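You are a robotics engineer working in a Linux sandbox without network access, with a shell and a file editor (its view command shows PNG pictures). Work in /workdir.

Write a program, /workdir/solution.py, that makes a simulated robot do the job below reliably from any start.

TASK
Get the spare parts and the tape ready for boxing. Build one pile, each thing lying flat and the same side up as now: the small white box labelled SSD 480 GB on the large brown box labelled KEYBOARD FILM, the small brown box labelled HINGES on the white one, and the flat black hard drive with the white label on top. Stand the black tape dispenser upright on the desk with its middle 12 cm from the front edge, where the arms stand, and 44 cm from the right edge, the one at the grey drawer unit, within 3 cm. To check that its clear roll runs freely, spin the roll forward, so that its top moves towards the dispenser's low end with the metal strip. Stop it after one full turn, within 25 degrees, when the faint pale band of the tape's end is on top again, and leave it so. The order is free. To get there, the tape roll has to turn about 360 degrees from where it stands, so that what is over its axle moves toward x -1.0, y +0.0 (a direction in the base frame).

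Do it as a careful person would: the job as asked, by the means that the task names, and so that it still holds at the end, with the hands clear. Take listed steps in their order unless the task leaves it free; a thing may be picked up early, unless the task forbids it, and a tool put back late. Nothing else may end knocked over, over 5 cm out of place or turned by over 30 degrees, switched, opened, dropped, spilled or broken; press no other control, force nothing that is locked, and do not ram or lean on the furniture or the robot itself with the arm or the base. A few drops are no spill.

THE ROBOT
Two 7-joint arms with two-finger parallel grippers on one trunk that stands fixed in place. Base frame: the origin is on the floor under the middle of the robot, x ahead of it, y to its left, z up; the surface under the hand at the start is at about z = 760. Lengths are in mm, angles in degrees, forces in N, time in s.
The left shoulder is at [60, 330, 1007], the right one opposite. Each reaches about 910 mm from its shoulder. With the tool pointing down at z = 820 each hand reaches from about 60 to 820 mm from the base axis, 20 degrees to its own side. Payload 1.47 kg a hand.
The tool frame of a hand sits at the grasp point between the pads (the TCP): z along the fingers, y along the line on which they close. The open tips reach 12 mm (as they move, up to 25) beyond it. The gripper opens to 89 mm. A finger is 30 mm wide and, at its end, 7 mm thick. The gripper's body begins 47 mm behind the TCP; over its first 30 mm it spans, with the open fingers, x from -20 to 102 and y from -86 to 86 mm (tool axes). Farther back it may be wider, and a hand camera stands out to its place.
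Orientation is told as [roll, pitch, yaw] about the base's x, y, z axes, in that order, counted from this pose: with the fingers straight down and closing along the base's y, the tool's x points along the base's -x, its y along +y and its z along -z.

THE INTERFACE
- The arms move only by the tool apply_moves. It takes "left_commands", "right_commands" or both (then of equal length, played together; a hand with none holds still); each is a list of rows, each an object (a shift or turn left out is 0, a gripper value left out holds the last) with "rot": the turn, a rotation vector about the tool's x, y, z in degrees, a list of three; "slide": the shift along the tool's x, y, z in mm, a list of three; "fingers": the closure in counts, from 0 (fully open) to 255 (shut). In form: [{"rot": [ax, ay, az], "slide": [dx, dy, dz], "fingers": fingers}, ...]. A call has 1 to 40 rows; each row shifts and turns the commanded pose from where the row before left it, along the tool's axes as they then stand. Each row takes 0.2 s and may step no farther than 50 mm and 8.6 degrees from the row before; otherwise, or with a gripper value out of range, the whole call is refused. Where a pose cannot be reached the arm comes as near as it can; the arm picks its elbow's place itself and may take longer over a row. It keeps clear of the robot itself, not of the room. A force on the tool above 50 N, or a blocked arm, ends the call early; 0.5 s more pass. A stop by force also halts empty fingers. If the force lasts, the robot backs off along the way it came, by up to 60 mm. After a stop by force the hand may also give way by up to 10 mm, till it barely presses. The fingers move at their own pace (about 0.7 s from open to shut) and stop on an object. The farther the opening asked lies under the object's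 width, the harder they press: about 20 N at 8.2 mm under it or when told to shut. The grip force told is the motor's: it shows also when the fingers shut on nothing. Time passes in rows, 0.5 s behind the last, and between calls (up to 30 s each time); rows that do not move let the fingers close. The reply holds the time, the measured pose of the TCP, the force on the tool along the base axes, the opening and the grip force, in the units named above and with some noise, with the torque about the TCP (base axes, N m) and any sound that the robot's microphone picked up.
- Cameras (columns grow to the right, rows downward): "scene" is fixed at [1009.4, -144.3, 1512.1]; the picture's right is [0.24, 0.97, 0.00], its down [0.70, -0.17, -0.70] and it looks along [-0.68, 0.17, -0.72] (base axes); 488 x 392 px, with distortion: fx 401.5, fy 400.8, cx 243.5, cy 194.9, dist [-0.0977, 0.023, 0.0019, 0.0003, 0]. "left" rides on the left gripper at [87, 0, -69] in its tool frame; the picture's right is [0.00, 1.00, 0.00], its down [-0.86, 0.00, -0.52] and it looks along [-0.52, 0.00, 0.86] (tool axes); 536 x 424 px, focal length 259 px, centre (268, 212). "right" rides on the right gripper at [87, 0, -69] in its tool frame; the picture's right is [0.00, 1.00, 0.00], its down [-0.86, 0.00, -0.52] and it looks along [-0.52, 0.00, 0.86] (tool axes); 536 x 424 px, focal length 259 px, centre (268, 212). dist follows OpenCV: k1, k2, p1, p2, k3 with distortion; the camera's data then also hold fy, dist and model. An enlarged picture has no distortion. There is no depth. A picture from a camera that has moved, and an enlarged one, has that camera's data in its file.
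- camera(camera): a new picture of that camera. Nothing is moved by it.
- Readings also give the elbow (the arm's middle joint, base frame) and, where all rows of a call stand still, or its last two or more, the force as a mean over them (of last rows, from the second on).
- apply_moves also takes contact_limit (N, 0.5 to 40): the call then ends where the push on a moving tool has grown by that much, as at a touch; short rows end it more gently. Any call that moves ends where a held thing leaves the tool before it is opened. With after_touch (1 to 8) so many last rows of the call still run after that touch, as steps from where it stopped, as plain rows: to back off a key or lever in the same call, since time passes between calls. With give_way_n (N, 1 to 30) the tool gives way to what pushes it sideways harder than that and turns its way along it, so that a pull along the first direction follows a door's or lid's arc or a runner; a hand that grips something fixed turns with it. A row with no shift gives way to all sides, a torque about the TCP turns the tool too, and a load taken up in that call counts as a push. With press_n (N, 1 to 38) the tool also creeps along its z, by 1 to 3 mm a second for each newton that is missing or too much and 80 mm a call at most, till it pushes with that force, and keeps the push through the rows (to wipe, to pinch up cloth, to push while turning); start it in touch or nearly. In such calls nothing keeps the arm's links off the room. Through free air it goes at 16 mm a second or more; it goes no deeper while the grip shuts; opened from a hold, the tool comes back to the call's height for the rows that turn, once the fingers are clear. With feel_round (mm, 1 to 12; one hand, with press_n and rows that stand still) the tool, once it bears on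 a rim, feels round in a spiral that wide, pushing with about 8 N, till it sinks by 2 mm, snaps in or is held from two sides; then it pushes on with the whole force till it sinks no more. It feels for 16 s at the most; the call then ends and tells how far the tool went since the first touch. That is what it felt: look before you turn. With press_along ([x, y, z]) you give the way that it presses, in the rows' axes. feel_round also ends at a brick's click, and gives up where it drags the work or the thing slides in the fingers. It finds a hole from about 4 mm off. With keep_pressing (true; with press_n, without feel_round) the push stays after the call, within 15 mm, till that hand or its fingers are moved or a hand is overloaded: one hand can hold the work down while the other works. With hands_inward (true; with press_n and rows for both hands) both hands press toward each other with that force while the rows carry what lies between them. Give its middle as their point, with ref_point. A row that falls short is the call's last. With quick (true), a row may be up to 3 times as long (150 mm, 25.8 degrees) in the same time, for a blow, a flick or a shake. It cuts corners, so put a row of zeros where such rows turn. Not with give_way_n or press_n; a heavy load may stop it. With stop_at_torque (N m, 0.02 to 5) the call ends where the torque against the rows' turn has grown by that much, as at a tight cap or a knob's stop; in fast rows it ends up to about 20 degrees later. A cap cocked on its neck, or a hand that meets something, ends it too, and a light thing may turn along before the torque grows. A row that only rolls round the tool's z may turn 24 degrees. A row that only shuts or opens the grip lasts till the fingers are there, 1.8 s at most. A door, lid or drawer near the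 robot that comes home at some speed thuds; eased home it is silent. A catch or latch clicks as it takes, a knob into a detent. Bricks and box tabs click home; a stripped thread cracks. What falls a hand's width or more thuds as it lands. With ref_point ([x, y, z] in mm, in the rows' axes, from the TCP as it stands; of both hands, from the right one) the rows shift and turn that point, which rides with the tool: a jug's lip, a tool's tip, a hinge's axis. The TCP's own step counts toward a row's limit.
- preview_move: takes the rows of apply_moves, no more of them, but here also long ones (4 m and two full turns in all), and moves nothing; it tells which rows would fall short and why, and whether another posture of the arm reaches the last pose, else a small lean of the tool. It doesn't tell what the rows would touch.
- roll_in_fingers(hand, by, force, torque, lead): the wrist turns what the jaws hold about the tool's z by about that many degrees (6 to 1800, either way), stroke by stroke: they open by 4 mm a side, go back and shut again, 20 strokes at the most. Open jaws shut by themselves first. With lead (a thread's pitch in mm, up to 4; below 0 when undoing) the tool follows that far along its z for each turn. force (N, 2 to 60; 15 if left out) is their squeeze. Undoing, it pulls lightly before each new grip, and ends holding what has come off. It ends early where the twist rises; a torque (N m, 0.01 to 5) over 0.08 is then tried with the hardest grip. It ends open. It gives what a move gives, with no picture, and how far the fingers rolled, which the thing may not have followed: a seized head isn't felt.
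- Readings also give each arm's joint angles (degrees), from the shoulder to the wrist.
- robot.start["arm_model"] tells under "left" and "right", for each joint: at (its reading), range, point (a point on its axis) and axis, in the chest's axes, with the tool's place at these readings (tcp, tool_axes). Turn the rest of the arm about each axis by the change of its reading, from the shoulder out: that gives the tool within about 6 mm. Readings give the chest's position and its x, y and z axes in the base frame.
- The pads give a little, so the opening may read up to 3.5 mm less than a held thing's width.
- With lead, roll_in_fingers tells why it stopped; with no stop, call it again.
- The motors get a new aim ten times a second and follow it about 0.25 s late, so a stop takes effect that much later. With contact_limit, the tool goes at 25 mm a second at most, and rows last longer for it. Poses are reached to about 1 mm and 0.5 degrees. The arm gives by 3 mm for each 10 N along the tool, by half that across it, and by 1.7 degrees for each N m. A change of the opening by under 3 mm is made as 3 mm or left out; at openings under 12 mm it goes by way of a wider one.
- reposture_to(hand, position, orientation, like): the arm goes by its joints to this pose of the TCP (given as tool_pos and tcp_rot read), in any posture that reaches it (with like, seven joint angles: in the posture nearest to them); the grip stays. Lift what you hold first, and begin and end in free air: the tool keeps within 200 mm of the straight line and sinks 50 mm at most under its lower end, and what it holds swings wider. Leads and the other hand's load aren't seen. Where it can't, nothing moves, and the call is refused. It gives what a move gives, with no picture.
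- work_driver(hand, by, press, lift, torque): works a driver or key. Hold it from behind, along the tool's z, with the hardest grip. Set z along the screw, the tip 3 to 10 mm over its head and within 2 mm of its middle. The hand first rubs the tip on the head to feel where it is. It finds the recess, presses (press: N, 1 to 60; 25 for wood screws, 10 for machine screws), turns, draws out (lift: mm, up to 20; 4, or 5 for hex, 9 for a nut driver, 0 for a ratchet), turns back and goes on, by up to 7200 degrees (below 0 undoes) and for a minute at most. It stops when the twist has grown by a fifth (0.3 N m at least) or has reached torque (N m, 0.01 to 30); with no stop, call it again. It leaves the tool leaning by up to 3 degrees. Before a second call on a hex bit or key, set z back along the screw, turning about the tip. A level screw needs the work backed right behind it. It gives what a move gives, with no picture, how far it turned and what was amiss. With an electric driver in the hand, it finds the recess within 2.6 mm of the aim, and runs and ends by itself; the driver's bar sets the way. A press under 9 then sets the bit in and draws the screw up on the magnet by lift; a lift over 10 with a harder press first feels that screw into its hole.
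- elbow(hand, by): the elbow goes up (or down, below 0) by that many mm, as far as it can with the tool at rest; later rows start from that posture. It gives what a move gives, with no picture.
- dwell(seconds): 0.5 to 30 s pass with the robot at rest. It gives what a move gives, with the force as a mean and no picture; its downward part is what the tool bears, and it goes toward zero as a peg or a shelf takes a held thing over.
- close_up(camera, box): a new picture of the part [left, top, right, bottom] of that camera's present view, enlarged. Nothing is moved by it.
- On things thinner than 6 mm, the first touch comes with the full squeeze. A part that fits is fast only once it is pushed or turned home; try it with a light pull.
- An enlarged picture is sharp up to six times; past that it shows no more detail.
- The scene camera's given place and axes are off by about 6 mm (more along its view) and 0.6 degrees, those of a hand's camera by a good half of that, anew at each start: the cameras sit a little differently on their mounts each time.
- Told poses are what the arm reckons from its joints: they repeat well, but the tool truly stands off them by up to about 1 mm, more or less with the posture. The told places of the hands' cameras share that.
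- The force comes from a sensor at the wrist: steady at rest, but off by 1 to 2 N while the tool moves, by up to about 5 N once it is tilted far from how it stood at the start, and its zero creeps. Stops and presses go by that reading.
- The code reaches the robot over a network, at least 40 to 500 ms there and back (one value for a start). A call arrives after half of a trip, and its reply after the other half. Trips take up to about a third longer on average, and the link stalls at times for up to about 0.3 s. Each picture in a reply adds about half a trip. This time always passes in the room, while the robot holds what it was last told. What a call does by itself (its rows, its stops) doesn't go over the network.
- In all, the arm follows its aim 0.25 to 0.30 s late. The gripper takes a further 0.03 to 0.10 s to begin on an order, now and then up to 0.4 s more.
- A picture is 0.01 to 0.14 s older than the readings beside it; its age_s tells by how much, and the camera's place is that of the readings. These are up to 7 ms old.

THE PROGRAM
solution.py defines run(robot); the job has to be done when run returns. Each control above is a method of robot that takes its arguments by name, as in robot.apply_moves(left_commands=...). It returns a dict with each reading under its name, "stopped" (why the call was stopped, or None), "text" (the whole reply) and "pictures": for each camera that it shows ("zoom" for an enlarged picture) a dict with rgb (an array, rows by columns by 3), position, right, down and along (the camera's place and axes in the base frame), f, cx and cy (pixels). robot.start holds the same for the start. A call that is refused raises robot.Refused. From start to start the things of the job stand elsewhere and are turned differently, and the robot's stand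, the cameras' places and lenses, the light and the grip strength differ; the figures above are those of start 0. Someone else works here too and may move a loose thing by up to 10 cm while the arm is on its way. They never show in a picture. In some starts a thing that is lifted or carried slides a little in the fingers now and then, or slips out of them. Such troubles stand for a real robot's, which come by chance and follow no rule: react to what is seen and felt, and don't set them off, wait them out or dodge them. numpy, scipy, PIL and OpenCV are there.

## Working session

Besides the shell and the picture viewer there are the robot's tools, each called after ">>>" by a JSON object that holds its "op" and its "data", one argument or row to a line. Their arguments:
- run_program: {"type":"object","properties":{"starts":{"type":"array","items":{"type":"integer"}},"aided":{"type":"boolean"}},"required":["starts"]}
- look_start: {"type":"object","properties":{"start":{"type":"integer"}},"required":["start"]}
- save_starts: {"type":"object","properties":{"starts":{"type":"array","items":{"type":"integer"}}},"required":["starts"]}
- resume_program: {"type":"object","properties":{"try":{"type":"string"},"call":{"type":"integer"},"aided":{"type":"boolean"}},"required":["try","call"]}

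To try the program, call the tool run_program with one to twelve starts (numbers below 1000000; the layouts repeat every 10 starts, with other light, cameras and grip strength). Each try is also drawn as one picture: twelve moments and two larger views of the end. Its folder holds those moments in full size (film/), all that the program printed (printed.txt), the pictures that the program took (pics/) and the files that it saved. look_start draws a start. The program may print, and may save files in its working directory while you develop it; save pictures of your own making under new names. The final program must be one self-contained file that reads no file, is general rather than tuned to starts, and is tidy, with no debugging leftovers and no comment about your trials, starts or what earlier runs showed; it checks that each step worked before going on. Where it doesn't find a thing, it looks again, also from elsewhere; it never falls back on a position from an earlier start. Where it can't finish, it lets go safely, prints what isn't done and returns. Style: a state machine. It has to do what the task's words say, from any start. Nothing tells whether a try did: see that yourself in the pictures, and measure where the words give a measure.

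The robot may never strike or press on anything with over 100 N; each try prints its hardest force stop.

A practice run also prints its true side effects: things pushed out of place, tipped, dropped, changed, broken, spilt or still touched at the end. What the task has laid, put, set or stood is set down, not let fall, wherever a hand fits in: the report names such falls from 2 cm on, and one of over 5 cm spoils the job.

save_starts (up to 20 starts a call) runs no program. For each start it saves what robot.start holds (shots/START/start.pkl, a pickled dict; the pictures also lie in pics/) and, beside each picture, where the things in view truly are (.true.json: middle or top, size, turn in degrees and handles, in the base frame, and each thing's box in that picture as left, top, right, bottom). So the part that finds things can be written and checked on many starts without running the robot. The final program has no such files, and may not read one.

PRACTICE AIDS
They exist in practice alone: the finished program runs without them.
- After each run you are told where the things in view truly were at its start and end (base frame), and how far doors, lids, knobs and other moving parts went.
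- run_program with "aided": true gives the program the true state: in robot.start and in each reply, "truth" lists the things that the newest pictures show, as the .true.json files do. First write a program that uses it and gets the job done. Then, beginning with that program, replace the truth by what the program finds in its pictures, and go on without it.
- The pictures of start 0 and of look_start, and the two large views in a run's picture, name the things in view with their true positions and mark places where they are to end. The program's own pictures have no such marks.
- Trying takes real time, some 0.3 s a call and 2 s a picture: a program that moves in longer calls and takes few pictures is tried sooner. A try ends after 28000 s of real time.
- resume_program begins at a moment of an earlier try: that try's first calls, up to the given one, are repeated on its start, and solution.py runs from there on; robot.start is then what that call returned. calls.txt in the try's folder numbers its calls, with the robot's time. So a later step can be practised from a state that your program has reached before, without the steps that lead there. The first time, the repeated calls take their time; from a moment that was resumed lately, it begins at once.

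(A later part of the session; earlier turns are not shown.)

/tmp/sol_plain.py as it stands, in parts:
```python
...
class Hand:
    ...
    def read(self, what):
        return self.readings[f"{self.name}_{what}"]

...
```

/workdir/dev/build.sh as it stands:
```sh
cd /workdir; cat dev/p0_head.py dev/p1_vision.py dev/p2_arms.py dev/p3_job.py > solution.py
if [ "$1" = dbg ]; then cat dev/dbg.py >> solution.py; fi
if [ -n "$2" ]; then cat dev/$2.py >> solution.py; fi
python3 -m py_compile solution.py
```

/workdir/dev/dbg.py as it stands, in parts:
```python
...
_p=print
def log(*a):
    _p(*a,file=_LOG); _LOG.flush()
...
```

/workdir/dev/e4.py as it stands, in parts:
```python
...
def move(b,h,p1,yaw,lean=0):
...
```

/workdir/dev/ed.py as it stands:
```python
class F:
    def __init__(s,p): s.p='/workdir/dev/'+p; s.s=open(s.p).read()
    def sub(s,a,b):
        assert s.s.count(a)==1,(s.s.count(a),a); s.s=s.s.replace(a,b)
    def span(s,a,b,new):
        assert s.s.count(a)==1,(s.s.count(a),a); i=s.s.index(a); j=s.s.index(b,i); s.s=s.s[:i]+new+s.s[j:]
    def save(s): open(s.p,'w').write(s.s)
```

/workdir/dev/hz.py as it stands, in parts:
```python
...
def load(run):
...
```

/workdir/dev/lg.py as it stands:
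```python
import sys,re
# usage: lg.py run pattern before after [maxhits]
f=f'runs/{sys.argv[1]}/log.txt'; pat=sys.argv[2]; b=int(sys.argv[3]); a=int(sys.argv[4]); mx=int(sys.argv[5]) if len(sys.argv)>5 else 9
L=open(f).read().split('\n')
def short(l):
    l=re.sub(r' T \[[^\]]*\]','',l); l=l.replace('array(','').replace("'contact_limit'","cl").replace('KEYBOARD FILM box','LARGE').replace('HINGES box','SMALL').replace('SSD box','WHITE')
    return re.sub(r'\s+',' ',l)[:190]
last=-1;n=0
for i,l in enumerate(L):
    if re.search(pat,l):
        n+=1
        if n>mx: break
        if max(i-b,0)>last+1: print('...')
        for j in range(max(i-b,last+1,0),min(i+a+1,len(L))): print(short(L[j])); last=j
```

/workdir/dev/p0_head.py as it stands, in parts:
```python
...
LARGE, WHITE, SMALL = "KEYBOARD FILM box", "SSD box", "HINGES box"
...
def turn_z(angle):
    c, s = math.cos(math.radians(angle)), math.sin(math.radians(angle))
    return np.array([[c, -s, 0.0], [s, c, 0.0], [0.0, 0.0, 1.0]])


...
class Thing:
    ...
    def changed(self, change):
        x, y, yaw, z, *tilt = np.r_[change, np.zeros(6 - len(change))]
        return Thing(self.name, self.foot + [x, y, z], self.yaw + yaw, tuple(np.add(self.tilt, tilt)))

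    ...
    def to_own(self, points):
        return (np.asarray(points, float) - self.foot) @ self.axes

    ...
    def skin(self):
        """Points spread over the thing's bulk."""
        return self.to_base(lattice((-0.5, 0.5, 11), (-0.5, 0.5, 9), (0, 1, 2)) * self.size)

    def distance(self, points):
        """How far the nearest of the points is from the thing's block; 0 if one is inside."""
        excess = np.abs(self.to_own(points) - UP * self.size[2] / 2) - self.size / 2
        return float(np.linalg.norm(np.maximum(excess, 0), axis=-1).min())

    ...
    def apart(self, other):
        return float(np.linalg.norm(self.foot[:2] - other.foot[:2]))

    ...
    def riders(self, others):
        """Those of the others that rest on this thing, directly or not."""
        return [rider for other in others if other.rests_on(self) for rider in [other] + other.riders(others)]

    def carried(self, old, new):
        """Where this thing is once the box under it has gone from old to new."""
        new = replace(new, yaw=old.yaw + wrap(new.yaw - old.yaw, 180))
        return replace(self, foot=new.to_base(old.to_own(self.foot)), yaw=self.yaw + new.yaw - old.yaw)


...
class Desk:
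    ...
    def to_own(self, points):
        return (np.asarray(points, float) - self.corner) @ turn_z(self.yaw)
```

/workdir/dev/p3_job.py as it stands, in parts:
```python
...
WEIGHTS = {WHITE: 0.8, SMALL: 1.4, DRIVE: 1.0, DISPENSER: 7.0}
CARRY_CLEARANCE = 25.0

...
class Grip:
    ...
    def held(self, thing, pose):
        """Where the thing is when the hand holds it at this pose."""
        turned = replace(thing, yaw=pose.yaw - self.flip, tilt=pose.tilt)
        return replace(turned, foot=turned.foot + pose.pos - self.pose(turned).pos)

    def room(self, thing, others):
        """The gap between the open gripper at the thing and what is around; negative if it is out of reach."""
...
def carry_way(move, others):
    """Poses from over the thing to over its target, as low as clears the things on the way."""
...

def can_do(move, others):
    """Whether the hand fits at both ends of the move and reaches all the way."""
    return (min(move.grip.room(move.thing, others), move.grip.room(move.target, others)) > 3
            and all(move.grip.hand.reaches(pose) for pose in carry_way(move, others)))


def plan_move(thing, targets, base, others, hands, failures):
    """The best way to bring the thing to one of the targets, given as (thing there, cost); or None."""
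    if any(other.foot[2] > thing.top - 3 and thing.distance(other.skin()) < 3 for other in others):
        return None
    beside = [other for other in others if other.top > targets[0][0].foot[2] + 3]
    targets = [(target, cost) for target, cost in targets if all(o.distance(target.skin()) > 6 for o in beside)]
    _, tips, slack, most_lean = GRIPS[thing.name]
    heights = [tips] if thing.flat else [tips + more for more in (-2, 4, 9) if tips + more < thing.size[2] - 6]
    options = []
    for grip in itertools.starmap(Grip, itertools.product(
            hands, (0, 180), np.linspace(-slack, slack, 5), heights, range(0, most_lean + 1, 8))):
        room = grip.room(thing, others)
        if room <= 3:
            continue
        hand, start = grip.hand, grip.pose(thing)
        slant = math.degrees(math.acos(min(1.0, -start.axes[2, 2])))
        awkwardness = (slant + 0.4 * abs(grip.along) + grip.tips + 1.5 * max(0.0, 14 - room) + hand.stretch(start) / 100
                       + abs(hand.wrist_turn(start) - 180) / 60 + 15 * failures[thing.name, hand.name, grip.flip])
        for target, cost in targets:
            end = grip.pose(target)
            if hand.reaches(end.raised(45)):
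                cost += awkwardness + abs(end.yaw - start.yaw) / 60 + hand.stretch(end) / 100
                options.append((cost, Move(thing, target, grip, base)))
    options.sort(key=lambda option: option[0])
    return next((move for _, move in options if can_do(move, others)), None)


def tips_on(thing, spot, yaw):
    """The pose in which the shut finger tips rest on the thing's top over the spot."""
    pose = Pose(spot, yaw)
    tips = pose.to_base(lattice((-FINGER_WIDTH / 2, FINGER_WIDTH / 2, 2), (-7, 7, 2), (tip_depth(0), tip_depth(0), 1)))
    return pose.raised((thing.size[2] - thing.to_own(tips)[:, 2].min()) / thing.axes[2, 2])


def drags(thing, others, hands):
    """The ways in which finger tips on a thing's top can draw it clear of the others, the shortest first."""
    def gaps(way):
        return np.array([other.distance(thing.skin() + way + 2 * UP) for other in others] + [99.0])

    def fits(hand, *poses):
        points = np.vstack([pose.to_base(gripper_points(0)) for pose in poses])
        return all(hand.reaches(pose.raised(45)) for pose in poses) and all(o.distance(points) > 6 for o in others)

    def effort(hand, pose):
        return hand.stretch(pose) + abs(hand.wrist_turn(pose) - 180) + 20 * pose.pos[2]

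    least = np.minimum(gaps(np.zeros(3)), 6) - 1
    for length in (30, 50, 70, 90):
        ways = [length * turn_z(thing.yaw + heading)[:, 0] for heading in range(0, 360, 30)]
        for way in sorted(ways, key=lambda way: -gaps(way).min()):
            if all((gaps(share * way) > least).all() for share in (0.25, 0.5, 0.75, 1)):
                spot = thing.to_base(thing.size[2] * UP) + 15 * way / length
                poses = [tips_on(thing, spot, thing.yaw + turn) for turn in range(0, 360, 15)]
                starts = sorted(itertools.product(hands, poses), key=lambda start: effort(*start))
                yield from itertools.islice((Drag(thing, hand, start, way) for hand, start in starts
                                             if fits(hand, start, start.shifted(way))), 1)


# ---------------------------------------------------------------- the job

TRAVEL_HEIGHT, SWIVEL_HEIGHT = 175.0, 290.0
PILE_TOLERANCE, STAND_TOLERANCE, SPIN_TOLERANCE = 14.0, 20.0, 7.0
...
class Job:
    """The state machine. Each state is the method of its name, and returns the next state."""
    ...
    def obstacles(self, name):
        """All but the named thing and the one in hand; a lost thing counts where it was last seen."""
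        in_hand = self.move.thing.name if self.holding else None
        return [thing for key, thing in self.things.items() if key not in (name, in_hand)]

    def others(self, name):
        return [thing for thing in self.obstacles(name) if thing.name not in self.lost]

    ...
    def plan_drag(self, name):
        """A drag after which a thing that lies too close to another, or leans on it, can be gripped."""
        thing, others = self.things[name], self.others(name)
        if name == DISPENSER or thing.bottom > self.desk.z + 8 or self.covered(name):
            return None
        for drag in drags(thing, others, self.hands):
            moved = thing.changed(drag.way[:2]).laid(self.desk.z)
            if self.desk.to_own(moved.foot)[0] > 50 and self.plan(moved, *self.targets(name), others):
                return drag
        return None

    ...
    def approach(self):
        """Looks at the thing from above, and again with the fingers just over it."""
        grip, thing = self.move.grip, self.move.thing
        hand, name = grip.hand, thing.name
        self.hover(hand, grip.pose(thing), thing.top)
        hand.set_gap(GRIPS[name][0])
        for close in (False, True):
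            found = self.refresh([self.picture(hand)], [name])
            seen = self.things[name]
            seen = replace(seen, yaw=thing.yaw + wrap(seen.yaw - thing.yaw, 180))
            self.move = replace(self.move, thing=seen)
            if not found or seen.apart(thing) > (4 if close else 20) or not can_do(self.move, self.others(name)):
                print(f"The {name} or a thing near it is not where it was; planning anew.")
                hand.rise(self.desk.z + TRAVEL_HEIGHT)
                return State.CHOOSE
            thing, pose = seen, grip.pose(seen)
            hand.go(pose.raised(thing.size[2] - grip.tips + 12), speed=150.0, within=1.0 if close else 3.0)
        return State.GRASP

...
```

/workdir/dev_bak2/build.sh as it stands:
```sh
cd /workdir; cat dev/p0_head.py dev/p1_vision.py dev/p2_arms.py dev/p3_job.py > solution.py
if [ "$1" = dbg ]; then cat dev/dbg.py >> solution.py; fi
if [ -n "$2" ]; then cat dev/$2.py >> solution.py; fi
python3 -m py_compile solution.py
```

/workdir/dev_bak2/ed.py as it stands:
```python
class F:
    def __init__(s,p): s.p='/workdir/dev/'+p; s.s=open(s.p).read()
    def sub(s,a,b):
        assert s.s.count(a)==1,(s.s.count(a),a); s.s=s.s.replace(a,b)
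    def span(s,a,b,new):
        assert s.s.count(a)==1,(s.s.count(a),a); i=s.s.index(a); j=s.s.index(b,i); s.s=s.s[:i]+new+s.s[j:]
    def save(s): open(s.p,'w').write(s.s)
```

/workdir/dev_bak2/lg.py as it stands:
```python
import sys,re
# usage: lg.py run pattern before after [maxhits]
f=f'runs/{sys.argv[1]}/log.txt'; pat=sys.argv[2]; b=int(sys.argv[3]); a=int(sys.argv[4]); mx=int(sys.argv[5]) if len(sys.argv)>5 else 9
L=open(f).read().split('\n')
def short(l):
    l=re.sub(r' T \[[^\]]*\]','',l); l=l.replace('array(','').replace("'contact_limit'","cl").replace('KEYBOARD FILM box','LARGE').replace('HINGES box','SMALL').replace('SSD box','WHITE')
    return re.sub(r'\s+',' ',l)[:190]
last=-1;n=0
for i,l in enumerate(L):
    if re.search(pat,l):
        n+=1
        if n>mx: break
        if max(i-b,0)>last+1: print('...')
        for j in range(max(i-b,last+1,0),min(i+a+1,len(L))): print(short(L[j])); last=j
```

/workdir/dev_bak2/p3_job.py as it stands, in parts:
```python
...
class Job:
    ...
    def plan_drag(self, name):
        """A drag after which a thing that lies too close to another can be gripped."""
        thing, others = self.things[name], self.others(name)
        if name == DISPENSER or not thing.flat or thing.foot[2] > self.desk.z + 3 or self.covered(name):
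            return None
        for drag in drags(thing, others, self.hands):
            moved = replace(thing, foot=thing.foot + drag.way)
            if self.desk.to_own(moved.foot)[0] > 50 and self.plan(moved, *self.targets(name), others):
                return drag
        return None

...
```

>>> {"op": "run_program", "data": {
  "starts": [74,75,77,78],
  "aided": true
}}

```text
start 74: the program ran to its end; ended at 535 s after 319 calls; force stops 0; side effects: spares tipped; picture: runs/018_start74/film.png
truly, at the start (base frame, mm): tape roll middle [709.0, -230.0, 828.0], turned to -0.0 degrees (shut 0.0, open 360.0); spares box middle [637.0, 337.0, 771.0], turned -11.0 degrees; spares box middle [548.0, -30.0, 782.0], turned 83.0 degrees; spares box middle [588.0, 182.0, 780.0], turned 145.0 degrees; hard drive middle [537.0, -220.0, 764.0], turned 156.0 degrees; tape dispenser middle [697.0, -230.0, 810.0], turned -90.0 degrees; opened laptop middle [817.0, -543.0, 769.0], turned -100.0 degrees
truly, at the end (base frame, mm): tape roll middle [583.0, -299.0, 828.0], turned to 358.8 degrees (shut 0.0, open 360.0); spares box middle [617.0, -22.0, 816.0], turned -96.0 degrees; spares box middle [616.0, -24.0, 782.0], turned 84.0 degrees; spares box middle [605.0, 137.0, 799.0], turned 129.0 degrees; hard drive middle [541.0, -489.0, 764.0], turned 180.0 degrees; tape dispenser middle [571.0, -299.0, 810.0], turned -90.0 degrees
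truly, parts that move: tape roll turns from 0 (shut) to 360 (open) degrees: -0 at the start, -0 to 358.8 on the way, 358.8 at the end; laptop fan turns from 0 (shut) to 360 (open) degrees: -0 at the start, -0 to -0 on the way, -0 at the end; laptop lid turns from 0 (shut) to 130 (open) degrees: 108.5 at the start, 108.5 to 108.5 on the way, 108.5 at the end; top tower drawer slides from 0 (shut) to 95 (open) mm: 0 at the start, 0 to 0 on the way, 0 at the end; second tower drawer slides from 0 (shut) to 95 (open) mm: 56 at the start, 56 to 56 on the way, 56 at the end
CARRY: injected slip
CARRY: injected slip
Not done: the HINGES box is not on the SSD box; the hard drive is not on the HINGES box.

start 75: the program ran to its end; ended at 493 s after 235 calls; force stops 0; side effects: none; picture: runs/018_start75/film.png
truly, at the start (base frame, mm): tape roll middle [710.0, -157.0, 828.0], turned to -0.0 degrees (shut 0.0, open 360.0); spares box middle [522.0, 332.0, 771.0], turned 151.0 degrees; spares box middle [693.0, 28.0, 782.0], turned 67.0 degrees; spares box middle [519.0, 77.0, 780.0], turned -133.0 degrees; hard drive middle [550.0, -199.0, 764.0], turned 165.0 degrees; tape dispenser middle [698.0, -157.0, 810.0], turned -90.0 degrees; bare desk edge top [575.0, -40.0, 760.0], turned -90.0 degrees
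truly, at the end (base frame, mm): tape roll middle [584.0, -306.0, 828.0], turned to 360.2 degrees (shut 0.0, open 360.0); spares box middle [624.0, 146.0, 795.0], turned 156.0 degrees; spares box middle [694.0, 28.0, 782.0], turned 66.0 degrees; spares box middle [519.0, 77.0, 780.0], turned -133.0 degrees; hard drive middle [550.0, -199.0, 764.0], turned 165.0 degrees; tape dispenser middle [572.0, -306.0, 810.0], turned -90.0 degrees; bare desk edge top [575.0, -40.0, 760.0], turned -90.0 degrees
truly, parts that move: tape roll turns from 0 (shut) to 360 (open) degrees: -0 at the start, -0.8 to 360.2 on the way, 360.2 at the end; laptop fan turns from 0 (shut) to 360 (open) degrees: -0 at the start, -0 to -0 on the way, -0 at the end; laptop lid turns from 0 (shut) to 130 (open) degrees: 108.5 at the start, 108.5 to 108.5 on the way, 108.5 at the end; second tower drawer slides from 0 (shut) to 95 (open) mm: 56 at the start, 56 to 56 on the way, 56 at the end; third tower drawer slides from 0 (shut) to 95 (open) mm: 0 at the start, 0 to 0 on the way, 0 at the end; fourth tower drawer slides from 0 (shut) to 95 (open) mm: 0 at the start, 0 to 0 on the way, 0 at the end
CARRY: injected slip
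Not done: the SSD box is not on the KEYBOARD FILM box; the HINGES box is not on the SSD box; the hard drive is not on the HINGES box.

start 77: the program ran to its end; ended at 498 s after 291 calls; force stops 0; side effects: none; picture: runs/018_start77/film.png
truly, at the start (base frame, mm): tape roll middle [605.0, -186.0, 828.0], turned to -0.0 degrees (shut 0.0, open 360.0); spares box middle [515.0, 426.0, 771.0], turned 54.0 degrees; spares box middle [588.0, 119.0, 782.0], turned -19.0 degrees; spares box middle [402.0, 122.0, 780.0], turned 30.0 degrees; hard drive middle [456.0, -137.0, 764.0], turned -17.0 degrees; tape dispenser middle [593.0, -186.0, 810.0], turned -90.0 degrees; bare desk edge top [475.0, 10.0, 760.0], turned -90.0 degrees
truly, at the end (base frame, mm): tape roll middle [482.0, -247.0, 828.0], turned to 361.8 degrees (shut 0.0, open 360.0); spares box middle [589.0, 119.0, 816.0], turned -19.0 degrees; spares box middle [589.0, 119.0, 782.0], turned -18.0 degrees; spares box middle [430.0, 123.0, 803.0], turned 24.0 degrees; hard drive middle [456.0, -137.0, 764.0], turned -17.0 degrees; tape dispenser middle [470.0, -247.0, 810.0], turned -90.0 degrees; bare desk edge top [475.0, 10.0, 760.0], turned -90.0 degrees; opened laptop middle [717.0, -493.0, 769.0], turned -100.0 degrees; laptop fan middle [699.0, -398.0, 772.0], turned to -0.0 degrees (shut 0.0, open 360.0)
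truly, parts that move: tape roll turns from 0 (shut) to 360 (open) degrees: -0 at the start, -0 to 361.8 on the way, 361.8 at the end; laptop fan turns from 0 (shut) to 360 (open) degrees: -0 at the start, -0 to -0 on the way, -0 at the end; laptop lid turns from 0 (shut) to 130 (open) degrees: 108.5 at the start, 108.5 to 108.5 on the way, 108.5 at the end; top tower drawer slides from 0 (shut) to 95 (open) mm: 0 at the start, 0 to 0 on the way, 0 at the end; fourth tower drawer slides from 0 (shut) to 95 (open) mm: 0 at the start, 0 to 0 on the way, 0 at the end; third tower drawer slides from 0 (shut) to 95 (open) mm: 0 at the start, 0 to 0 on the way, 0 at the end; bottom tower drawer slides from 0 (shut) to 95 (open) mm: 0 at the start, 0 to 0 on the way, 0 at the end
CARRY: injected slip
CARRY: injected slip
Not done: the HINGES box is not on the SSD box; the hard drive is not on the HINGES box.

start 78: the program ran to its end; ended at 432 s after 234 calls; force stops 0; side effects: none; picture: runs/018_start78/film.png
truly, at the start (base frame, mm): tape roll middle [585.0, -186.0, 828.0], turned to -0.0 degrees (shut 0.0, open 360.0); spares box middle [574.0, 466.0, 771.0], turned 83.0 degrees; spares box middle [580.0, 50.0, 782.0], turned -90.0 degrees; spares box middle [432.0, 82.0, 780.0], turned 61.0 degrees; hard drive middle [395.0, -129.0, 764.0], turned -146.0 degrees; tape dispenser middle [573.0, -186.0, 810.0], turned -90.0 degrees; bare desk edge top [475.0, 10.0, 760.0], turned -90.0 degrees; opened laptop middle [717.0, -493.0, 769.0], turned -100.0 degrees; laptop fan middle [699.0, -398.0, 772.0], turned to -0.0 degrees (shut 0.0, open 360.0); laptop lid middle [839.0, -515.0, 866.0], turned to 108.5 degrees (shut 0.0, open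 130.0)
truly, at the end (base frame, mm): tape roll middle [482.0, -251.0, 828.0], turned to 360.8 degrees (shut 0.0, open 360.0); spares box middle [578.0, 198.0, 795.0], turned 90.0 degrees; spares box middle [580.0, 50.0, 782.0], turned -90.0 degrees; spares box middle [432.0, 82.0, 780.0], turned 61.0 degrees; hard drive middle [395.0, -129.0, 764.0], turned -146.0 degrees; tape dispenser middle [470.0, -251.0, 810.0], turned -90.0 degrees; bare desk edge top [475.0, 10.0, 760.0], turned -90.0 degrees; opened laptop middle [717.0, -493.0, 769.0], turned -100.0 degrees; laptop fan middle [699.0, -398.0, 772.0], turned to -0.0 degrees (shut 0.0, open 360.0)
truly, parts that move: tape roll turns from 0 (shut) to 360 (open) degrees: -0 at the start, -0 to 360.8 on the way, 360.8 at the end; laptop fan turns from 0 (shut) to 360 (open) degrees: -0 at the start, -0 to -0 on the way, -0 at the end; laptop lid turns from 0 (shut) to 130 (open) degrees: 108.5 at the start, 108.5 to 108.5 on the way, 108.5 at the end; top tower drawer slides from 0 (shut) to 95 (open) mm: 0 at the start, 0 to 0 on the way, 0 at the end; fourth tower drawer slides from 0 (shut) to 95 (open) mm: 0 at the start, 0 to 0 on the way, 0 at the end; second tower drawer slides from 0 (shut) to 95 (open) mm: 56 at the start, 56 to 56 on the way, 56 at the end; third tower drawer slides from 0 (shut) to 95 (open) mm: 0 at the start, 0 to 0 on the way, 0 at the end; bottom tower drawer slides from 0 (shut) to 95 (open) mm: 0 at the start, 0 to 0 on the way, 0 at the end
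CARRY: injected slip
Not done: the SSD box is not on the KEYBOARD FILM box; the HINGES box is not on the SSD box; the hard drive is not on the HINGES box.
```

```bash
cd /workdir && python3 dev/lg.py 018_start78 "STATE drag_clear" 2 16 2 | cut -c1-230;  for s in 74 75 77; do echo == $s; grep -E "FAULT|drag |   move |TRUE moved (SSD|HINGES|KEYB)" runs/018_start$s/log.txt | sed 's/array//g' | cut -c1-150 | tail -16; done
```

```text
...
STATE choose t 149.9
 drag WHITE [ 0.1 30. 0. ] left 179.8448869245341 cpu 0.1
STATE drag_clear t 149.9
 mv r 10 t 153.1 [400.3, -519.5, 1080.2] [-0.2, -25.0, 73.2] F [0.2, 0.5, 0.3] gap 88.8 0.1 q [-29 -11 -13 111 20 90 64] 
 mv l 16 t 157.1 [577.7, 215.3, 947.5] [-0.1, 0.2, 179.9] F [-0.3, -0.4, -0.6] gap 88.8 0.1 q [ 16 12 -4 105 1 63 12] 
 locate LARGE [579.6 50.6 760.2] -90 err [-0.4 0.6 0.7] 0.0 share 1.00 shift 1 views 1 # 19 cpu 0.0
 locate WHITE [577.5 189.1 787.1] 90 TILT [-24. 1.] err [-0.4 -0.4 1.1] -0.2 share 1.00 shift 1 views 1 # 19 cpu 0.0
 mv l 1 255 t 159.0 [577.5, 215.7, 947.8] [-0.1, 0.2, -180.0] F [-0.2, 0.1, -0.5] gap 0.0 20.6 q [ 16 12 -4 105 1 62 12] 
 mv l 6 t 160.9 [577.0, 215.9, 837.5] [-0.1, 0.2, -180.0] F [-0.6, -0.2, -0.2] gap 0.0 20.9 q [ 16 20 -3 113 1 46 12] 
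 mv l 11 {cl: 2.0} t 163.9 [577.8, 216.5, 823.4] [-0.1, 0.2, -180.0] F [-0.6, 0.4, 0.3] gap 0.0 21.0 q [ 16 22 -3 114 2 44 11] stopped in row 11 (left hand): the force on the tool changed by
 mv l 9 {'press_n': 5.0} t 166.5 [578.0, 245.5, 810.1] [0.0, 0.2, -180.0] F [0.1, -0.3, 2.2] gap 0.0 21.2 q [ 13 22 -4 115 2 42 8] 
 mv l 5 t 168.2 [577.8, 246.3, 829.5] [-0.1, 0.2, -180.0] F [-0.4, 0.5, 0.0] gap 0.0 21.0 q [ 13 20 -4 115 2 45 8] 
STATE check_place t 168.2
 mv l 6 t 170.2 [578.0, 246.3, 935.1] [0.2, -0.1, -180.0] F [-0.5, -0.4, 0.4] gap 0.0 21.0 q [ 13 12 -4 107 1 61 8] 
 mv l 14 t 173.7 [578.6, 218.9, 946.8] [0.1, -0.1, 89.8] F [-0.1, -0.6, -0.5] gap 0.0 21.6 q [ 7 12 6 105 -1 63 -77] 
 mv l 9 t 176.6 [513.7, 155.7, 946.5] [-0.3, -15.1, 44.9] F [0.4, 0.0, 0.0] gap 0.0 20.7 q [ 14 1 13 122 -18 54 -98] 
 locate WHITE [577.7 191.1 786.1] 90 TILT [-25. -0.] err [-0.3 0.7 0. ] -0.2 share 0.88 shift 28 views 2 # 21 cpu 0.0
STATE choose t 176.6
 drag WHITE [ 0.1 30. 0. ] left 179.8448869245341 cpu 0.1
STATE drag_clear t 176.6
 mv l 20 t 181.7 [578.1, 215.1, 941.4] [-0.1, -0.3, 179.5] F [-0.5, 0.0, -0.5] gap 0.0 20.9 q [ 13 13 0 105 0 62 12] 
 locate LARGE [580.3 50.2 760.2] -90 err [0.3 0.2 0.7] 0.0 share 1.00 shift 1 views 1 # 22 cpu 0.0
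 locate SMALL [432.1 82.1 760.2] 61 err [0.1 0.1 0.2] -0.0 share 0.96 shift 0 views 1 # 22 cpu 0.0
 locate WHITE [578.7 191.1 787.1] 90 TILT [-24. -1.] err [0.5 0.6 1.1] -0.2 share 1.00 shift 1 views 1 # 22 cpu 0.0
 mv l 6 t 184.0 [577.7, 215.0, 835.9] [0.3, -0.1, 180.0] F [-0.3, -0.3, -0.2] gap 0.0 21.3 q [ 12 21 0 113 0 46 12] 
 mv l 10 {cl: 2.0} t 186.6 [577.6, 215.1, 824.7] [0.3, -0.1, 180.0] F [-0.1, -0.1, 0.1] gap 0.0 20.8 q [ 12 22 0 113 0 45 12] stopped in row 9 (left hand): the force on the tool changed by a
 mv l 9 {'press_n': 5.0} t 189.1 [577.7, 244.7, 810.8] [-0.4, 0.1, -180.0] F [-0.2, -0.1, 0.0] gap 0.0 20.9 q [ 10 22 -1 115 0 42 10] 
 mv l 5 t 190.9 [578.1, 244.8, 830.9] [0.3, -0.1, 180.0] F [-0.6, -0.4, -0.4] gap 0.0 21.6 q [ 10 20 -1 114 1 45 9] 
STATE check_place t 190.9
 mv l 6 t 192.8 [578.1, 244.5, 935.6] [-0.1, 0.0, 180.0] F [-0.4, -0.1, -0.8] gap 0.0 21.2 q [ 10 12 -1 107 0 61 9] 
 mv l 14 t 196.4 [577.6, 220.7, 941.1] [-0.2, 0.0, 89.5] F [-0.4, -0.1, -0.1] gap 0.0 21.0 q [ 4 12 9 106 -2 62 -77] 
 mv l 9 t 199.2 [513.2, 157.3, 941.9] [0.0, -15.1, 44.6] F [0.2, -0.1, 0.1] gap 0.0 21.1 q [ 11 1 16 122 -18 53 -98] 
 locate WHITE [577.8 191.7 786.1] 90 TILT [-25. -1.] err [-0.4 0.3 1. ] -0.2 share 0.86 shift 29 views 2 # 24 cpu 0.0
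STATE choose t 199.2
 drag WHITE [ 0.1 30. 0. ] left 179.8448869245341 cpu 0.1
STATE drag_clear t 199.2
== 74
      TRUE moved SSD box (([578.,  67., 840.]), -73.0, 1) -> (([616., -22., 841.]), -96.0, 1)
      TRUE moved SSD box (([616., -21., 841.]), -96.0, 1) -> (([616., -21., 824.]), -96.0, 1)
      TRUE moved SSD box (([616., -21., 824.]), -96.0, 1) -> (([617., -21., 816.]), -96.0, 0)
   move HINGES box [588.4 182.8 760.7] -35 -> [618.  -22.  827.7] 264 left 180 0.0 16.0 0 room 36.9 cpu 0.0
      TRUE moved HINGES box (([588., 182., 780.]), 145.0, 0) -> (([588., 183., 822.]), 145.0, 0)
      TRUE moved HINGES box (([588., 183., 822.]), 145.0, 0) -> (([609., 135., 800.]), 126.0, 43)
FAULT HINGES box edge KEYBOARD FILM box d 36 true (([609., 135., 800.]), 126.0, 43)
   move hard drive [ 537.9 -221.7  760.7] 66 -> [ 541.2 -488.7  760.7] 90 right 180 -20.0 0.6 0 room 14.5 cpu 0.3
   move tape dispenser [ 698.  -231.5  760.7] -1 -> [ 571.2 -298.6  760.7] 0 right 180 0.0 55.0 0 room 52.9 cpu 0.0
   drag HINGES box [-3.3 29.8  0. ] left 126.37574694437635 cpu 0.1
   drag HINGES box [-3.3 29.8  0. ] left 126.37574694437635 cpu 0.1
   drag HINGES box [-3.3 29.8  0. ] left 126.37574694437635 cpu 0.1
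   drag HINGES box [-3.6 29.8  0. ] left 126.91647090247531 cpu 0.1
   drag HINGES box [-4.1 29.7  0. ] left 127.89460061476574 cpu 0.1
   drag HINGES box [-4.1 29.7  0. ] left 127.89460061476574 cpu 0.1
   drag HINGES box [10.8 28.   0. ] left 128.87273032705616 cpu 0.1
== 75
   move SSD box [522.4 332.3 760. ] -29 -> [693.4  28.8 805. ] 337 left 180 -15.0 3.0 0 room 99.0 cpu 0.0
      TRUE moved SSD box (([522., 331., 771.]), 151.0, 0) -> (([521., 331., 795.]), 151.0, 0)
      TRUE moved SSD box (([521., 331., 795.]), 151.0, 0) -> (([625., 145., 796.]), 155.0, 26)
FAULT SSD box edge KEYBOARD FILM box d 25 true (([625., 145., 796.]), 155.0, 26)
   move tape dispenser [ 699.4 -156.2  760. ] 0 -> [ 571.9 -305.5  760. ] 0 right 180 0.0 55.0 0 room 21.4 cpu 0.0
   drag SSD box [-17.1  24.6   0. ] left 244.7953594766693 cpu 0.1
   drag SSD box [-17.4  24.4   0. ] left 155.45364656687903 cpu 0.1
   drag SSD box [-17.5  24.4   0. ] left 245.5899089801389 cpu 0.1
   drag SSD box [-17.4  24.4   0. ] left 155.45364656687903 cpu 0.1
   drag SSD box [-17.7  24.2   0. ] left 156.1119336570888 cpu 0.1
   drag SSD box [-17.3  24.5   0. ] left 245.31738415361917 cpu 0.1
   drag SSD box [-17.3  24.5   0. ] left 155.31738415361917 cpu 0.1
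== 77
      TRUE moved SSD box (([558., 248., 771.]), -23.0, 0) -> (([571., 272., 771.]), -17.0, 0)
   move SSD box [570.6 272.  760.3] -19 -> [587.6 119.5 805.3] -19 left 180 0.0 3.0 0 room 5.5 cpu 0.0
      TRUE moved SSD box (([571., 272., 771.]), -17.0, 0) -> (([571., 272., 836.]), -17.0, 0)
      TRUE moved SSD box (([571., 272., 836.]), -17.0, 0) -> (([588., 119., 836.]), -19.0, 0)
      TRUE moved SSD box (([588., 119., 835.]), -19.0, 0) -> (([588., 119., 818.]), -19.0, 0)
   move HINGES box [401.6 122.  760.3] 30 -> [588.6 118.5 827.3] -19 left 180 0.0 16.0 0 room 30.0 cpu 0.1
      TRUE moved HINGES box (([402., 122., 780.]), 30.0, 0) -> (([402., 122., 850.]), 30.0, 0)
      TRUE moved HINGES box (([402., 122., 850.]), 30.0, 0) -> (([432., 122., 803.]), 24.0, 26)
FAULT HINGES box edge KEYBOARD FILM box d 31 true (([432., 122., 803.]), 24.0, 26)
   drag HINGES box [-29.6   4.6   0. ] left 66.1289264072576 cpu 0.1
   drag HINGES box [-29.6   4.6   0. ] left 156.1289264072576 cpu 0.1
   drag HINGES box [-29.6   4.6   0. ] left 156.1289264072576 cpu 0.1
   drag HINGES box [-29.6   4.6   0. ] left 81.1289264072576 cpu 0.1
   drag HINGES box [-29.6   4.6   0. ] left 156.12892640725758 cpu 0.1
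   drag HINGES box [-29.7   4.4   0. ] left 156.56633216144905 cpu 0.1
   drag HINGES box [-29.6   4.7   0. ] left 156.0256082033501 cpu 0.1
```

```bash
cd /workdir && python3 - <<'E'
import sys; sys.path.insert(0,'dev')
from ed import F
old=open('dev_bak2/p3_job.py').read()
def part(a,b): i=old.index(a); return old[i:old.index(b,i)]
f=F('p3_job.py')
end='''

# ---------------------------------------------------------------- the job'''
f.span('def tips_on(thing, spot, yaw):',end,part('def drags(thing, others, hands):',end))
e2='''            if self.desk.to_own(moved.foot)[0] > 50'''
f.span('''        """A drag after which a thing that lies too close''',e2,part('''        """A drag after which a thing that lies too close''',e2))
f.sub("moved = replace(thing, foot=thing.foot + drag.way)","moved = thing.changed(drag.way[:2])")
f.sub('''def can_do(move, others):
    """Whether the hand fits at both ends of the move and reaches all the way."""
    return (min(move.grip.room(move.thing, others), move.grip.room(move.target, others)) > 3
''','''def can_do(move, others, spare=GRIP_CLEARANCE):
    """Whether the hand fits at both ends of the move, with that much to spare, and reaches all the way."""
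    return (min(move.grip.room(move.thing, others), move.grip.room(move.target, others)) > spare
''')
f.sub("CARRY_CLEARANCE = 25.0","CARRY_CLEARANCE, GRIP_CLEARANCE = 25.0, 3.0")
f.sub("        if room <= 3:","        if room <= GRIP_CLEARANCE:")
f.sub('''            if not found or seen.apart(thing) > (4 if close else 20) or not can_do(self.move, self.others(name)):
''','''            if not found or seen.apart(thing) > (4 if close else 20) or not can_do(self.move, self.others(name), 0.5):
''')
f.save()
E
diff dev_bak2/p3_job.py dev/p3_job.py; sh dev/build.sh dbg && echo OK;  awk 'length>120{print FILENAME": "FNR": "length}' dev/p*.py
```

```text
9c9
< CARRY_CLEARANCE = 25.0
---
> CARRY_CLEARANCE, GRIP_CLEARANCE = 25.0, 3.0
24c24,25
<         return self.hand.wound(Pose(thing.to_base([self.along, 0, height]), thing.yaw + self.flip, self.lean, thing.tilt))
---
>         pos = thing.to_base([self.along, 0, height])
>         return self.hand.wound(Pose(pos, thing.yaw + self.flip, self.lean, thing.tilt))
37c38
<         over_ground = 99.0 if thing.flat else points[:, 2].min() - thing.corners()[:, 2].min()
---
>         over_ground = 99.0 if thing.flat else points[:, 2].min() - thing.bottom
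80,82c81,83
< def can_do(move, others):
<     """Whether the hand fits at both ends of the move and reaches all the way."""
<     return (min(move.grip.room(move.thing, others), move.grip.room(move.target, others)) > 3
---
> def can_do(move, others, spare=GRIP_CLEARANCE):
>     """Whether the hand fits at both ends of the move, with that much to spare, and reaches all the way."""
>     return (min(move.grip.room(move.thing, others), move.grip.room(move.target, others)) > spare
98c99
<         if room <= 3:
---
>         if room <= GRIP_CLEARANCE:
157a159
>     SEEK_BAND = auto()
175c177
<         self.turned, self.spun, self.inspected = 0.0, False, False
---
>         self.turned, self.spun, self.band_seen, self.inspected = 0.0, False, False, False
283c285
<         """Takes the hand out of the way, to where its camera overlooks the middle of the desk."""
---
>         """Takes the hand out of the way, to where its camera overlooks the desk between the open fingers."""
286a289,290
>         if hand.gap < 10:
>             hand.set_gap(FULL_GAP)
370c374
<             moved = replace(thing, foot=thing.foot + drag.way)
---
>             moved = thing.changed(drag.way[:2])
450c454
<             if not found or seen.apart(thing) > (4 if close else 20) or not can_do(self.move, self.others(name)):
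---
>             if not found or seen.apart(thing) > (4 if close else 20) or not can_do(self.move, self.others(name), 0.5):
510c514,515
<         self.move = replace(move, thing=move.grip.held(move.thing, hand.pose), target=move.target.carried(old, group[0]))
---
>         self.move = replace(move, thing=move.grip.held(move.thing, hand.pose),
>                             target=move.target.carried(old, group[0]))
559c564
<         self.things[name] = drag.thing.changed([moved[0], moved[1]])
---
>         self.things[name] = drag.thing.changed(moved[:2])
572a578,586
>     def count_by_band(self, view):
>         """Where the band shows about as far round as the strokes add up to, it corrects their count."""
>         thing = self.things[DISPENSER]
>         band = band_angle(thing, self.close_up(self.hand, view, thing.to_base(AXLE), 50.0))
>         self.band_seen = band is not None and abs(wrap(band - self.turned)) < 60
>         if self.band_seen:
>             self.turned += wrap(band - self.turned)
>         self.spun = abs(self.turned - 360) < SPIN_TOLERANCE
> 
574c588
<         """Looks at the roll from behind; where the band shows, it corrects the count of the strokes."""
---
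>         """Looks from behind whether the dispenser is still in place, and how far its roll has turned."""
580,585c594,597
<         thing = self.things[DISPENSER]
<         band = band_angle(thing, self.close_up(hand, view, thing.to_base(AXLE), 50.0))
<         if band is not None and abs(wrap(band - self.turned)) < 60:
<             self.turned += wrap(band - self.turned)
<         self.spun = abs(self.turned - 360) < SPIN_TOLERANCE
<         return State.CHOOSE if self.spun else State.STROKE_ROLL
---
>         self.count_by_band(view)
>         if not self.spun:
>             return State.STROKE_ROLL
>         return State.CHOOSE if self.band_seen else State.SEEK_BAND
594a607,616
>     def seek_band(self):
>         """The strokes add up to a full turn, but the band has not shown: looks for it from other places."""
>         start, backward = self.hand.pose, self.things[DISPENSER].axes[:, 0]
>         for by in (-40, 30):
>             self.hand.go(self.hand.within_reach(start.shifted(by * backward)))
>             self.count_by_band(self.picture(self.hand))
>             if self.band_seen:
>                 break
>         return State.CHOOSE
> 
666a689
>         undone += [] if self.band_seen or not self.spun else ["the roll's band was not seen on top"]
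OK
```

```bash
cd /workdir && python3 dev/lg.py 018_start74 "TRUE moved KEYBOARD" 12 16 2 | cut -c1-200
```

```text
...
 mv l 1 0 t 67.1 [636.6, 336.9, 935.3] [-0.1, 0.2, 169.0] F [-0.4, 0.1, -0.2] gap 88.8 0.0 q [-11 22 13 94 -5 64 -8] 
 locate SMALL [587.9 181.8 760.7] -35 err [-0.1 -0.2 0.7] -0.0 share 1.00 shift 0 views 1 # 11 cpu 0.0
 locate WHITE [637.4 337.8 760.7] -11 err [0.4 0.8 0.7] 0.2 share 1.00 shift 1 views 1 # 11 cpu 0.0
 mv l 7 t 69.2 [637.6, 337.9, 809.3] [-0.1, 0.1, 169.0] F [0.0, 0.0, -0.3] gap 88.8 0.0 q [-10 32 11 101 -8 48 -7] 
 locate WHITE [637.4 338.3 760.7] -11 err [0.4 1.3 0.7] 0.2 share 1.00 shift 0 views 1 # 12 cpu 0.0
 mv l 1 t 70.1 [636.7, 338.9, 809.4] [-0.1, 0.2, 169.5] F [0.1, 0.4, -0.5] gap 88.8 0.0 q [-10 31 11 102 -8 47 -6] 
STATE grasp t 70.1
 mv l 8 {cl: 4.0} t 72.3 [637.3, 338.9, 779.0] [-0.1, 0.2, 169.5] F [0.2, -0.3, 0.2] gap 88.8 0.1 q [-10 35 10 102 -8 44 -6] 
 mv l 1 59 t 73.3 [637.0, 338.9, 779.3] [-0.1, 0.1, 169.5] F [0.5, 0.2, 1.3] gap 78.4 27.5 q [-10 35 10 102 -8 44 -6] 
 TRUE moved WHITE ([637., 339., 771.]), -10.0, 0) -> ([638., 338., 796.]), -11.0, 0)
 mv l 5 t 74.8 [637.3, 338.3, 804.1] [-0.1, 0.1, 169.0] F [0.0, 0.3, -0.5] gap 78.4 27.2 q [-10 32 11 102 -8 47 -7] 
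 TRUE moved WHITE ([638., 338., 796.]), -11.0, 0) -> ([577., 66., 816.]), -73.0, 0)
 TRUE moved LARGE ([548., -30., 782.]), 83.0, 0) -> ([616., -23., 782.]), 84.0, 0)
 mv l 15 t 78.9 [572.1, 65.1, 848.6] [0.2, -0.2, 106.1] F [-0.3, 0.5, -0.2] gap 87.6 0.0 q [ 3 31 29 99 -18 55 -35] 
 mv l 3 t 80.1 [572.1, 65.1, 848.7] [0.2, -0.2, 106.1] F [-0.3, 0.5, -0.2] gap 87.6 0.0 q [ 3 31 29 99 -18 55 -35] 
FAULT WHITE edge LARGE d -1 true ([577., 66., 816.]), -73.0, 0)
 mv l 1 59 t 81.1 [571.6, 64.3, 848.8] [0.2, -0.2, 106.1] F [-0.4, 0.3, -0.2] gap 68.9 0.1 q [ 3 31 29 99 -18 55 -35] 
PRINT CARRY: injected slip
STATE recover t 81.1
 mv l 1 0 t 82.2 [571.6, 64.3, 848.8] [0.2, -0.2, 106.1] F [-0.3, 0.4, -0.3] gap 88.8 0.0 q [ 3 31 29 99 -18 55 -35] 
 mv l 6 t 84.0 [571.0, 64.2, 966.2] [0.2, -0.2, 106.1] F [-0.3, 0.7, -0.3] gap 88.8 0.0 q [ 2 24 32 90 -13 71 -38] 
 mv l 1 0 t 84.8 [571.3, 64.4, 965.9] [0.2, -0.2, 106.1] F [-0.1, 0.7, -0.3] gap 88.8 0.0 q [ 2 24 32 90 -13 71 -38] 
STATE check_place t 84.8
 mv l 1 t 85.7 [572.1, 65.2, 934.8] [0.1, -0.1, 105.6] F [0.0, 0.2, -0.5] gap 88.5 0.0 q [ 2 25 31 93 -14 66 -38] 
 mv l 9 t 88.1 [527.8, -14.2, 936.4] [-0.4, -15.1, 61.2] F [-0.3, -0.1, -0.4] gap 88.8 0.1 q [ 15 29 35 88 -32 75 -61] 
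 locate LARGE [616. -22.5 760.7] 84 err [0. 0.5 1.2] -0.2 share 0.72 shift 69 views 2 # 14 cpu 2.0
 locate SMALL [588.4 182.8 760.7] -35 err [0.4 0.8 0.7] 0.5 share 0.66 shift 1 views 2 # 14 cpu 0.7
 locate WHITE [577. 66.3 805.7] -73 err [0. 0.3 0.7] 0.2 share 0.98 shift 6 views 2 # 14 cpu 0.7
STATE choose t 88.1
```

```bash
cd /workdir && grep -n -E " (74.8|78.9|80.1|84.8) s" runs/018_start74/calls.txt; printf 'def run(robot):\n    robot.dwell(seconds=1)\n' > solution.py
```

```text
37:37 74.8 s apply_moves
38:38 78.9 s apply_moves
39:39 80.1 s apply_moves
43:43 84.8 s apply_moves
```

>>> {"op": "resume_program", "data": {
  "try": "018_start74",
  "call": 43,
  "aided": true
}}

```text
start 74: the program ran to its end; ended at 86 s after 1 calls; force stops 0; side effects: none; picture: runs/019_start74/film.png
truly, at the start (base frame, mm): tape roll middle [709.0, -230.0, 828.0], turned to -0.0 degrees (shut 0.0, open 360.0); spares box middle [637.0, 337.0, 771.0], turned -11.0 degrees; spares box middle [548.0, -30.0, 782.0], turned 83.0 degrees; spares box middle [588.0, 182.0, 780.0], turned 145.0 degrees; hard drive middle [537.0, -220.0, 764.0], turned 156.0 degrees; tape dispenser middle [697.0, -230.0, 810.0], turned -90.0 degrees; opened laptop middle [817.0, -543.0, 769.0], turned -100.0 degrees
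truly, at the end (base frame, mm): tape roll middle [709.0, -230.0, 828.0], turned to -0.0 degrees (shut 0.0, open 360.0); spares box middle [577.0, 66.0, 816.0], turned -73.0 degrees; spares box middle [616.0, -23.0, 782.0], turned 84.0 degrees; spares box middle [588.0, 182.0, 780.0], turned 145.0 degrees; hard drive middle [537.0, -220.0, 764.0], turned 156.0 degrees; tape dispenser middle [697.0, -230.0, 810.0], turned -90.0 degrees; touchpad bracket middle [848.0, 2.0, 762.0], turned -94.0 degrees; screw tray middle [913.0, 210.0, 776.0], turned -109.0 degrees; vibration motor middle [936.0, 164.0, 767.0], turned -177.0 degrees; old toothbrush middle [860.0, -193.0, 773.0], turned 37.0 degrees; keyboard ribbon middle [918.0, -135.0, 772.0], its own corners [[868.0, -122.0, 765.0], [868.0, -146.0, 769.0], [968.0, -149.0, 770.0], [970.0, -125.0, 770.0]], 100% lying open; buzzer disc middle [954.0, 166.0, 765.0], turned -91.0 degrees; yellow warning plate middle [950.0, 192.0, 765.0], turned -132.0 degrees
truly, parts that move: tape roll turns from 0 (shut) to 360 (open) degrees: -0 at the start, -0 to -0 on the way, -0 at the end; laptop fan turns from 0 (shut) to 360 (open) degrees: -0 at the start, -0 to -0 on the way, -0 at the end; laptop lid turns from 0 (shut) to 130 (open) degrees: 108.5 at the start, 108.5 to 108.5 on the way, 108.5 at the end
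```

>>> {"op": "resume_program", "data": {
  "try": "016_start76",
  "call": 44,
  "aided": true
}}

```text
start 76: the program ran to its end; ended at 104 s after 1 calls; force stops 0; side effects: spares was pushed out of place; picture: runs/020_start76/film.png
truly, at the start (base frame, mm): tape roll middle [669.0, -275.0, 828.0], turned to -0.0 degrees (shut 0.0, open 360.0); spares box middle [626.0, 235.0, 771.0], turned -53.0 degrees; spares box middle [601.0, 30.0, 782.0], turned 35.0 degrees; spares box middle [465.0, 220.0, 780.0], turned 41.0 degrees; hard drive middle [468.0, -224.0, 764.0], turned 57.0 degrees; tape dispenser middle [657.0, -275.0, 810.0], turned -90.0 degrees; bare desk edge top [525.0, -90.0, 760.0], turned -90.0 degrees; old toothbrush middle [810.0, -243.0, 773.0], turned 37.0 degrees; touchpad bracket middle [798.0, -48.0, 762.0], turned -94.0 degrees; keyboard ribbon middle [868.0, -185.0, 772.0], its own corners [[818.0, -172.0, 765.0], [818.0, -196.0, 769.0], [918.0, -199.0, 770.0], [920.0, -175.0, 770.0]], 100% lying open; laptop fan middle [749.0, -498.0, 772.0], turned to -0.0 degrees (shut 0.0, open 360.0); red precision screwdriver middle [891.0, -321.0, 769.0], turned 86.0 degrees; woven work mat middle [923.0, -200.0, 761.0], turned -92.0 degrees; laptop top case middle [933.0, -171.0, 768.0], turned -93.0 degrees
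truly, at the end (base frame, mm): tape roll middle [669.0, -275.0, 828.0], turned to -0.0 degrees (shut 0.0, open 360.0); spares box middle [610.0, 138.0, 771.0], turned -20.0 degrees; spares box middle [565.0, -15.0, 782.0], turned 32.0 degrees; spares box middle [465.0, 220.0, 780.0], turned 41.0 degrees; hard drive middle [468.0, -224.0, 764.0], turned 57.0 degrees; tape dispenser middle [657.0, -275.0, 810.0], turned -90.0 degrees; bare desk edge top [525.0, -90.0, 760.0], turned -90.0 degrees; screw tray middle [863.0, 160.0, 776.0], turned -109.0 degrees; touchpad bracket middle [798.0, -48.0, 762.0], turned -94.0 degrees; vibration motor middle [886.0, 114.0, 767.0], turned -177.0 degrees; yellow warning plate middle [900.0, 142.0, 765.0], turned -132.0 degrees; steel fixing tab middle [899.0, 100.0, 765.0], turned -30.0 degrees; coin cell middle [891.0, 222.0, 766.0], turned -90.0 degrees; buzzer disc middle [904.0, 116.0, 765.0], turned -91.0 degrees; memory module middle [990.0, 120.0, 868.0], turned -93.0 degrees; cartridge fuse middle [876.0, 356.0, 763.0], turned -101.0 degrees
truly, parts that move: tape roll turns from 0 (shut) to 360 (open) degrees: -0 at the start, -0 to -0 on the way, -0 at the end; laptop fan turns from 0 (shut) to 360 (open) degrees: -0 at the start, -0 to -0 on the way, -0 at the end
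```

```bash
cd /workdir && ls shots | head -30 | tr '\n' ' '; head -5 runs/018_start74/calls.txt; cat > dev/resume.py <<'E'

_run0=run
def run(robot):
    class R:
        Refused=robot.Refused
        def __getattr__(s,k): return getattr(robot,k)
    r=R(); st=dict(robot.start); _p('keys',[k for k in st if k in('arm_model','pictures')],list(st.get('pictures',{})))
    if 'arm_model' not in st: st['arm_model']=_pk.load(open('/workdir/shots/4/start.pkl','rb'))['arm_model']
    st['pictures']={h:robot.camera(camera=h)['pictures'][h] for h in('left','right')}
    r.start=st
    _run0(r)
E
sh dev/build.sh dbg resume && echo OK
```

```text
0 1 10 11 12 13 14 15 16 17 18 19 2 3 4 5 6 7 8 9 1 7.8 s apply_moves
2 11.2 s apply_moves
3 11.9 s apply_moves
4 12.0 s camera
5 14.2 s apply_moves
OK
```

>>> {"op": "resume_program", "data": {
  "try": "018_start74",
  "call": 1,
  "aided": true
}}

```text
start 74: the program ran to its end; ended at 296 s after 218 calls; force stops 0; side effects: none; picture: runs/021_start74/film.png
truly, at the start (base frame, mm): tape roll middle [709.0, -230.0, 828.0], turned to -0.0 degrees (shut 0.0, open 360.0); spares box middle [637.0, 337.0, 771.0], turned -11.0 degrees; spares box middle [548.0, -30.0, 782.0], turned 83.0 degrees; spares box middle [588.0, 182.0, 780.0], turned 145.0 degrees; hard drive middle [537.0, -220.0, 764.0], turned 156.0 degrees; tape dispenser middle [697.0, -230.0, 810.0], turned -90.0 degrees; opened laptop middle [817.0, -543.0, 769.0], turned -100.0 degrees
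truly, at the end (base frame, mm): tape roll middle [583.0, -299.0, 828.0], turned to 360.2 degrees (shut 0.0, open 360.0); spares box middle [548.0, -30.0, 816.0], turned -97.0 degrees; spares box middle [548.0, -30.0, 782.0], turned 83.0 degrees; spares box middle [548.0, -31.0, 847.0], turned 83.0 degrees; hard drive middle [548.0, -29.0, 871.0], turned 174.0 degrees; tape dispenser middle [571.0, -299.0, 810.0], turned -90.0 degrees
truly, parts that move: tape roll turns from 0 (shut) to 360 (open) degrees: -0 at the start, -1.6 to 360.2 on the way, 360.2 at the end; laptop fan turns from 0 (shut) to 360 (open) degrees: -0 at the start, -0 to -0 on the way, -0 at the end; laptop lid turns from 0 (shut) to 130 (open) degrees: 108.5 at the start, 108.5 to 108.5 on the way, 108.5 at the end; top tower drawer slides from 0 (shut) to 95 (open) mm: 0 at the start, 0 to 0 on the way, 0 at the end; second tower drawer slides from 0 (shut) to 95 (open) mm: 56 at the start, 56 to 56 on the way, 56 at the end
keys ['pictures', 'arm_model'] []
The HINGES box or a thing near it is not where it was; planning anew.
The job is done.
```

```bash
cd /workdir && cat > dev/fault_pile.py <<'E'

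_carry0=Job.carry; _DONE=set(); _RNG=np.random.default_rng(int(_t.time()*1000)%2**31)
def _carry(s):
    name=s.move.thing.name
    if name in _DONE or s.move.base is None: return _carry0(s)
    _DONE.add(name)
    old=s.things[LARGE]; riders=old.riders(s.others(LARGE)); riders=[r for r in riders if r.name!=name]
    rest=[t for t in s.obstacles(name) if t.name!=LARGE and t.name not in [r.name for r in riders]]
    for _ in range(200):
        a=_RNG.uniform(0,360); new=old.changed([*(_RNG.uniform(60,100)*turn_z(a)[:2,0]),_RNG.uniform(-12,12)])
        mv=replace(s.move,target=s.move.target.carried(old,new)); grp=[new]+[r.carried(old,new) for r in riders]
        if all(o.distance(new.skin())>5 for o in rest+[s.move.thing]) and can_do(mv,rest+grp):
            pts=np.vstack([mv.grip.held(mv.thing,p).skin() for p in carry_way(mv,rest+grp)])
            if all(t.distance(pts)>3 for t in [old]+riders): break
    else: return _carry0(s)
    log('FAULT belief',name,new.foot-old.foot,round(new.yaw-old.yaw))
    s.things.update((t.name,t) for t in grp); s.move=mv
    return _carry0(s)
Job.carry=_carry
E
sh dev/build.sh dbg fault_pile && echo OK
```

```text
OK
```

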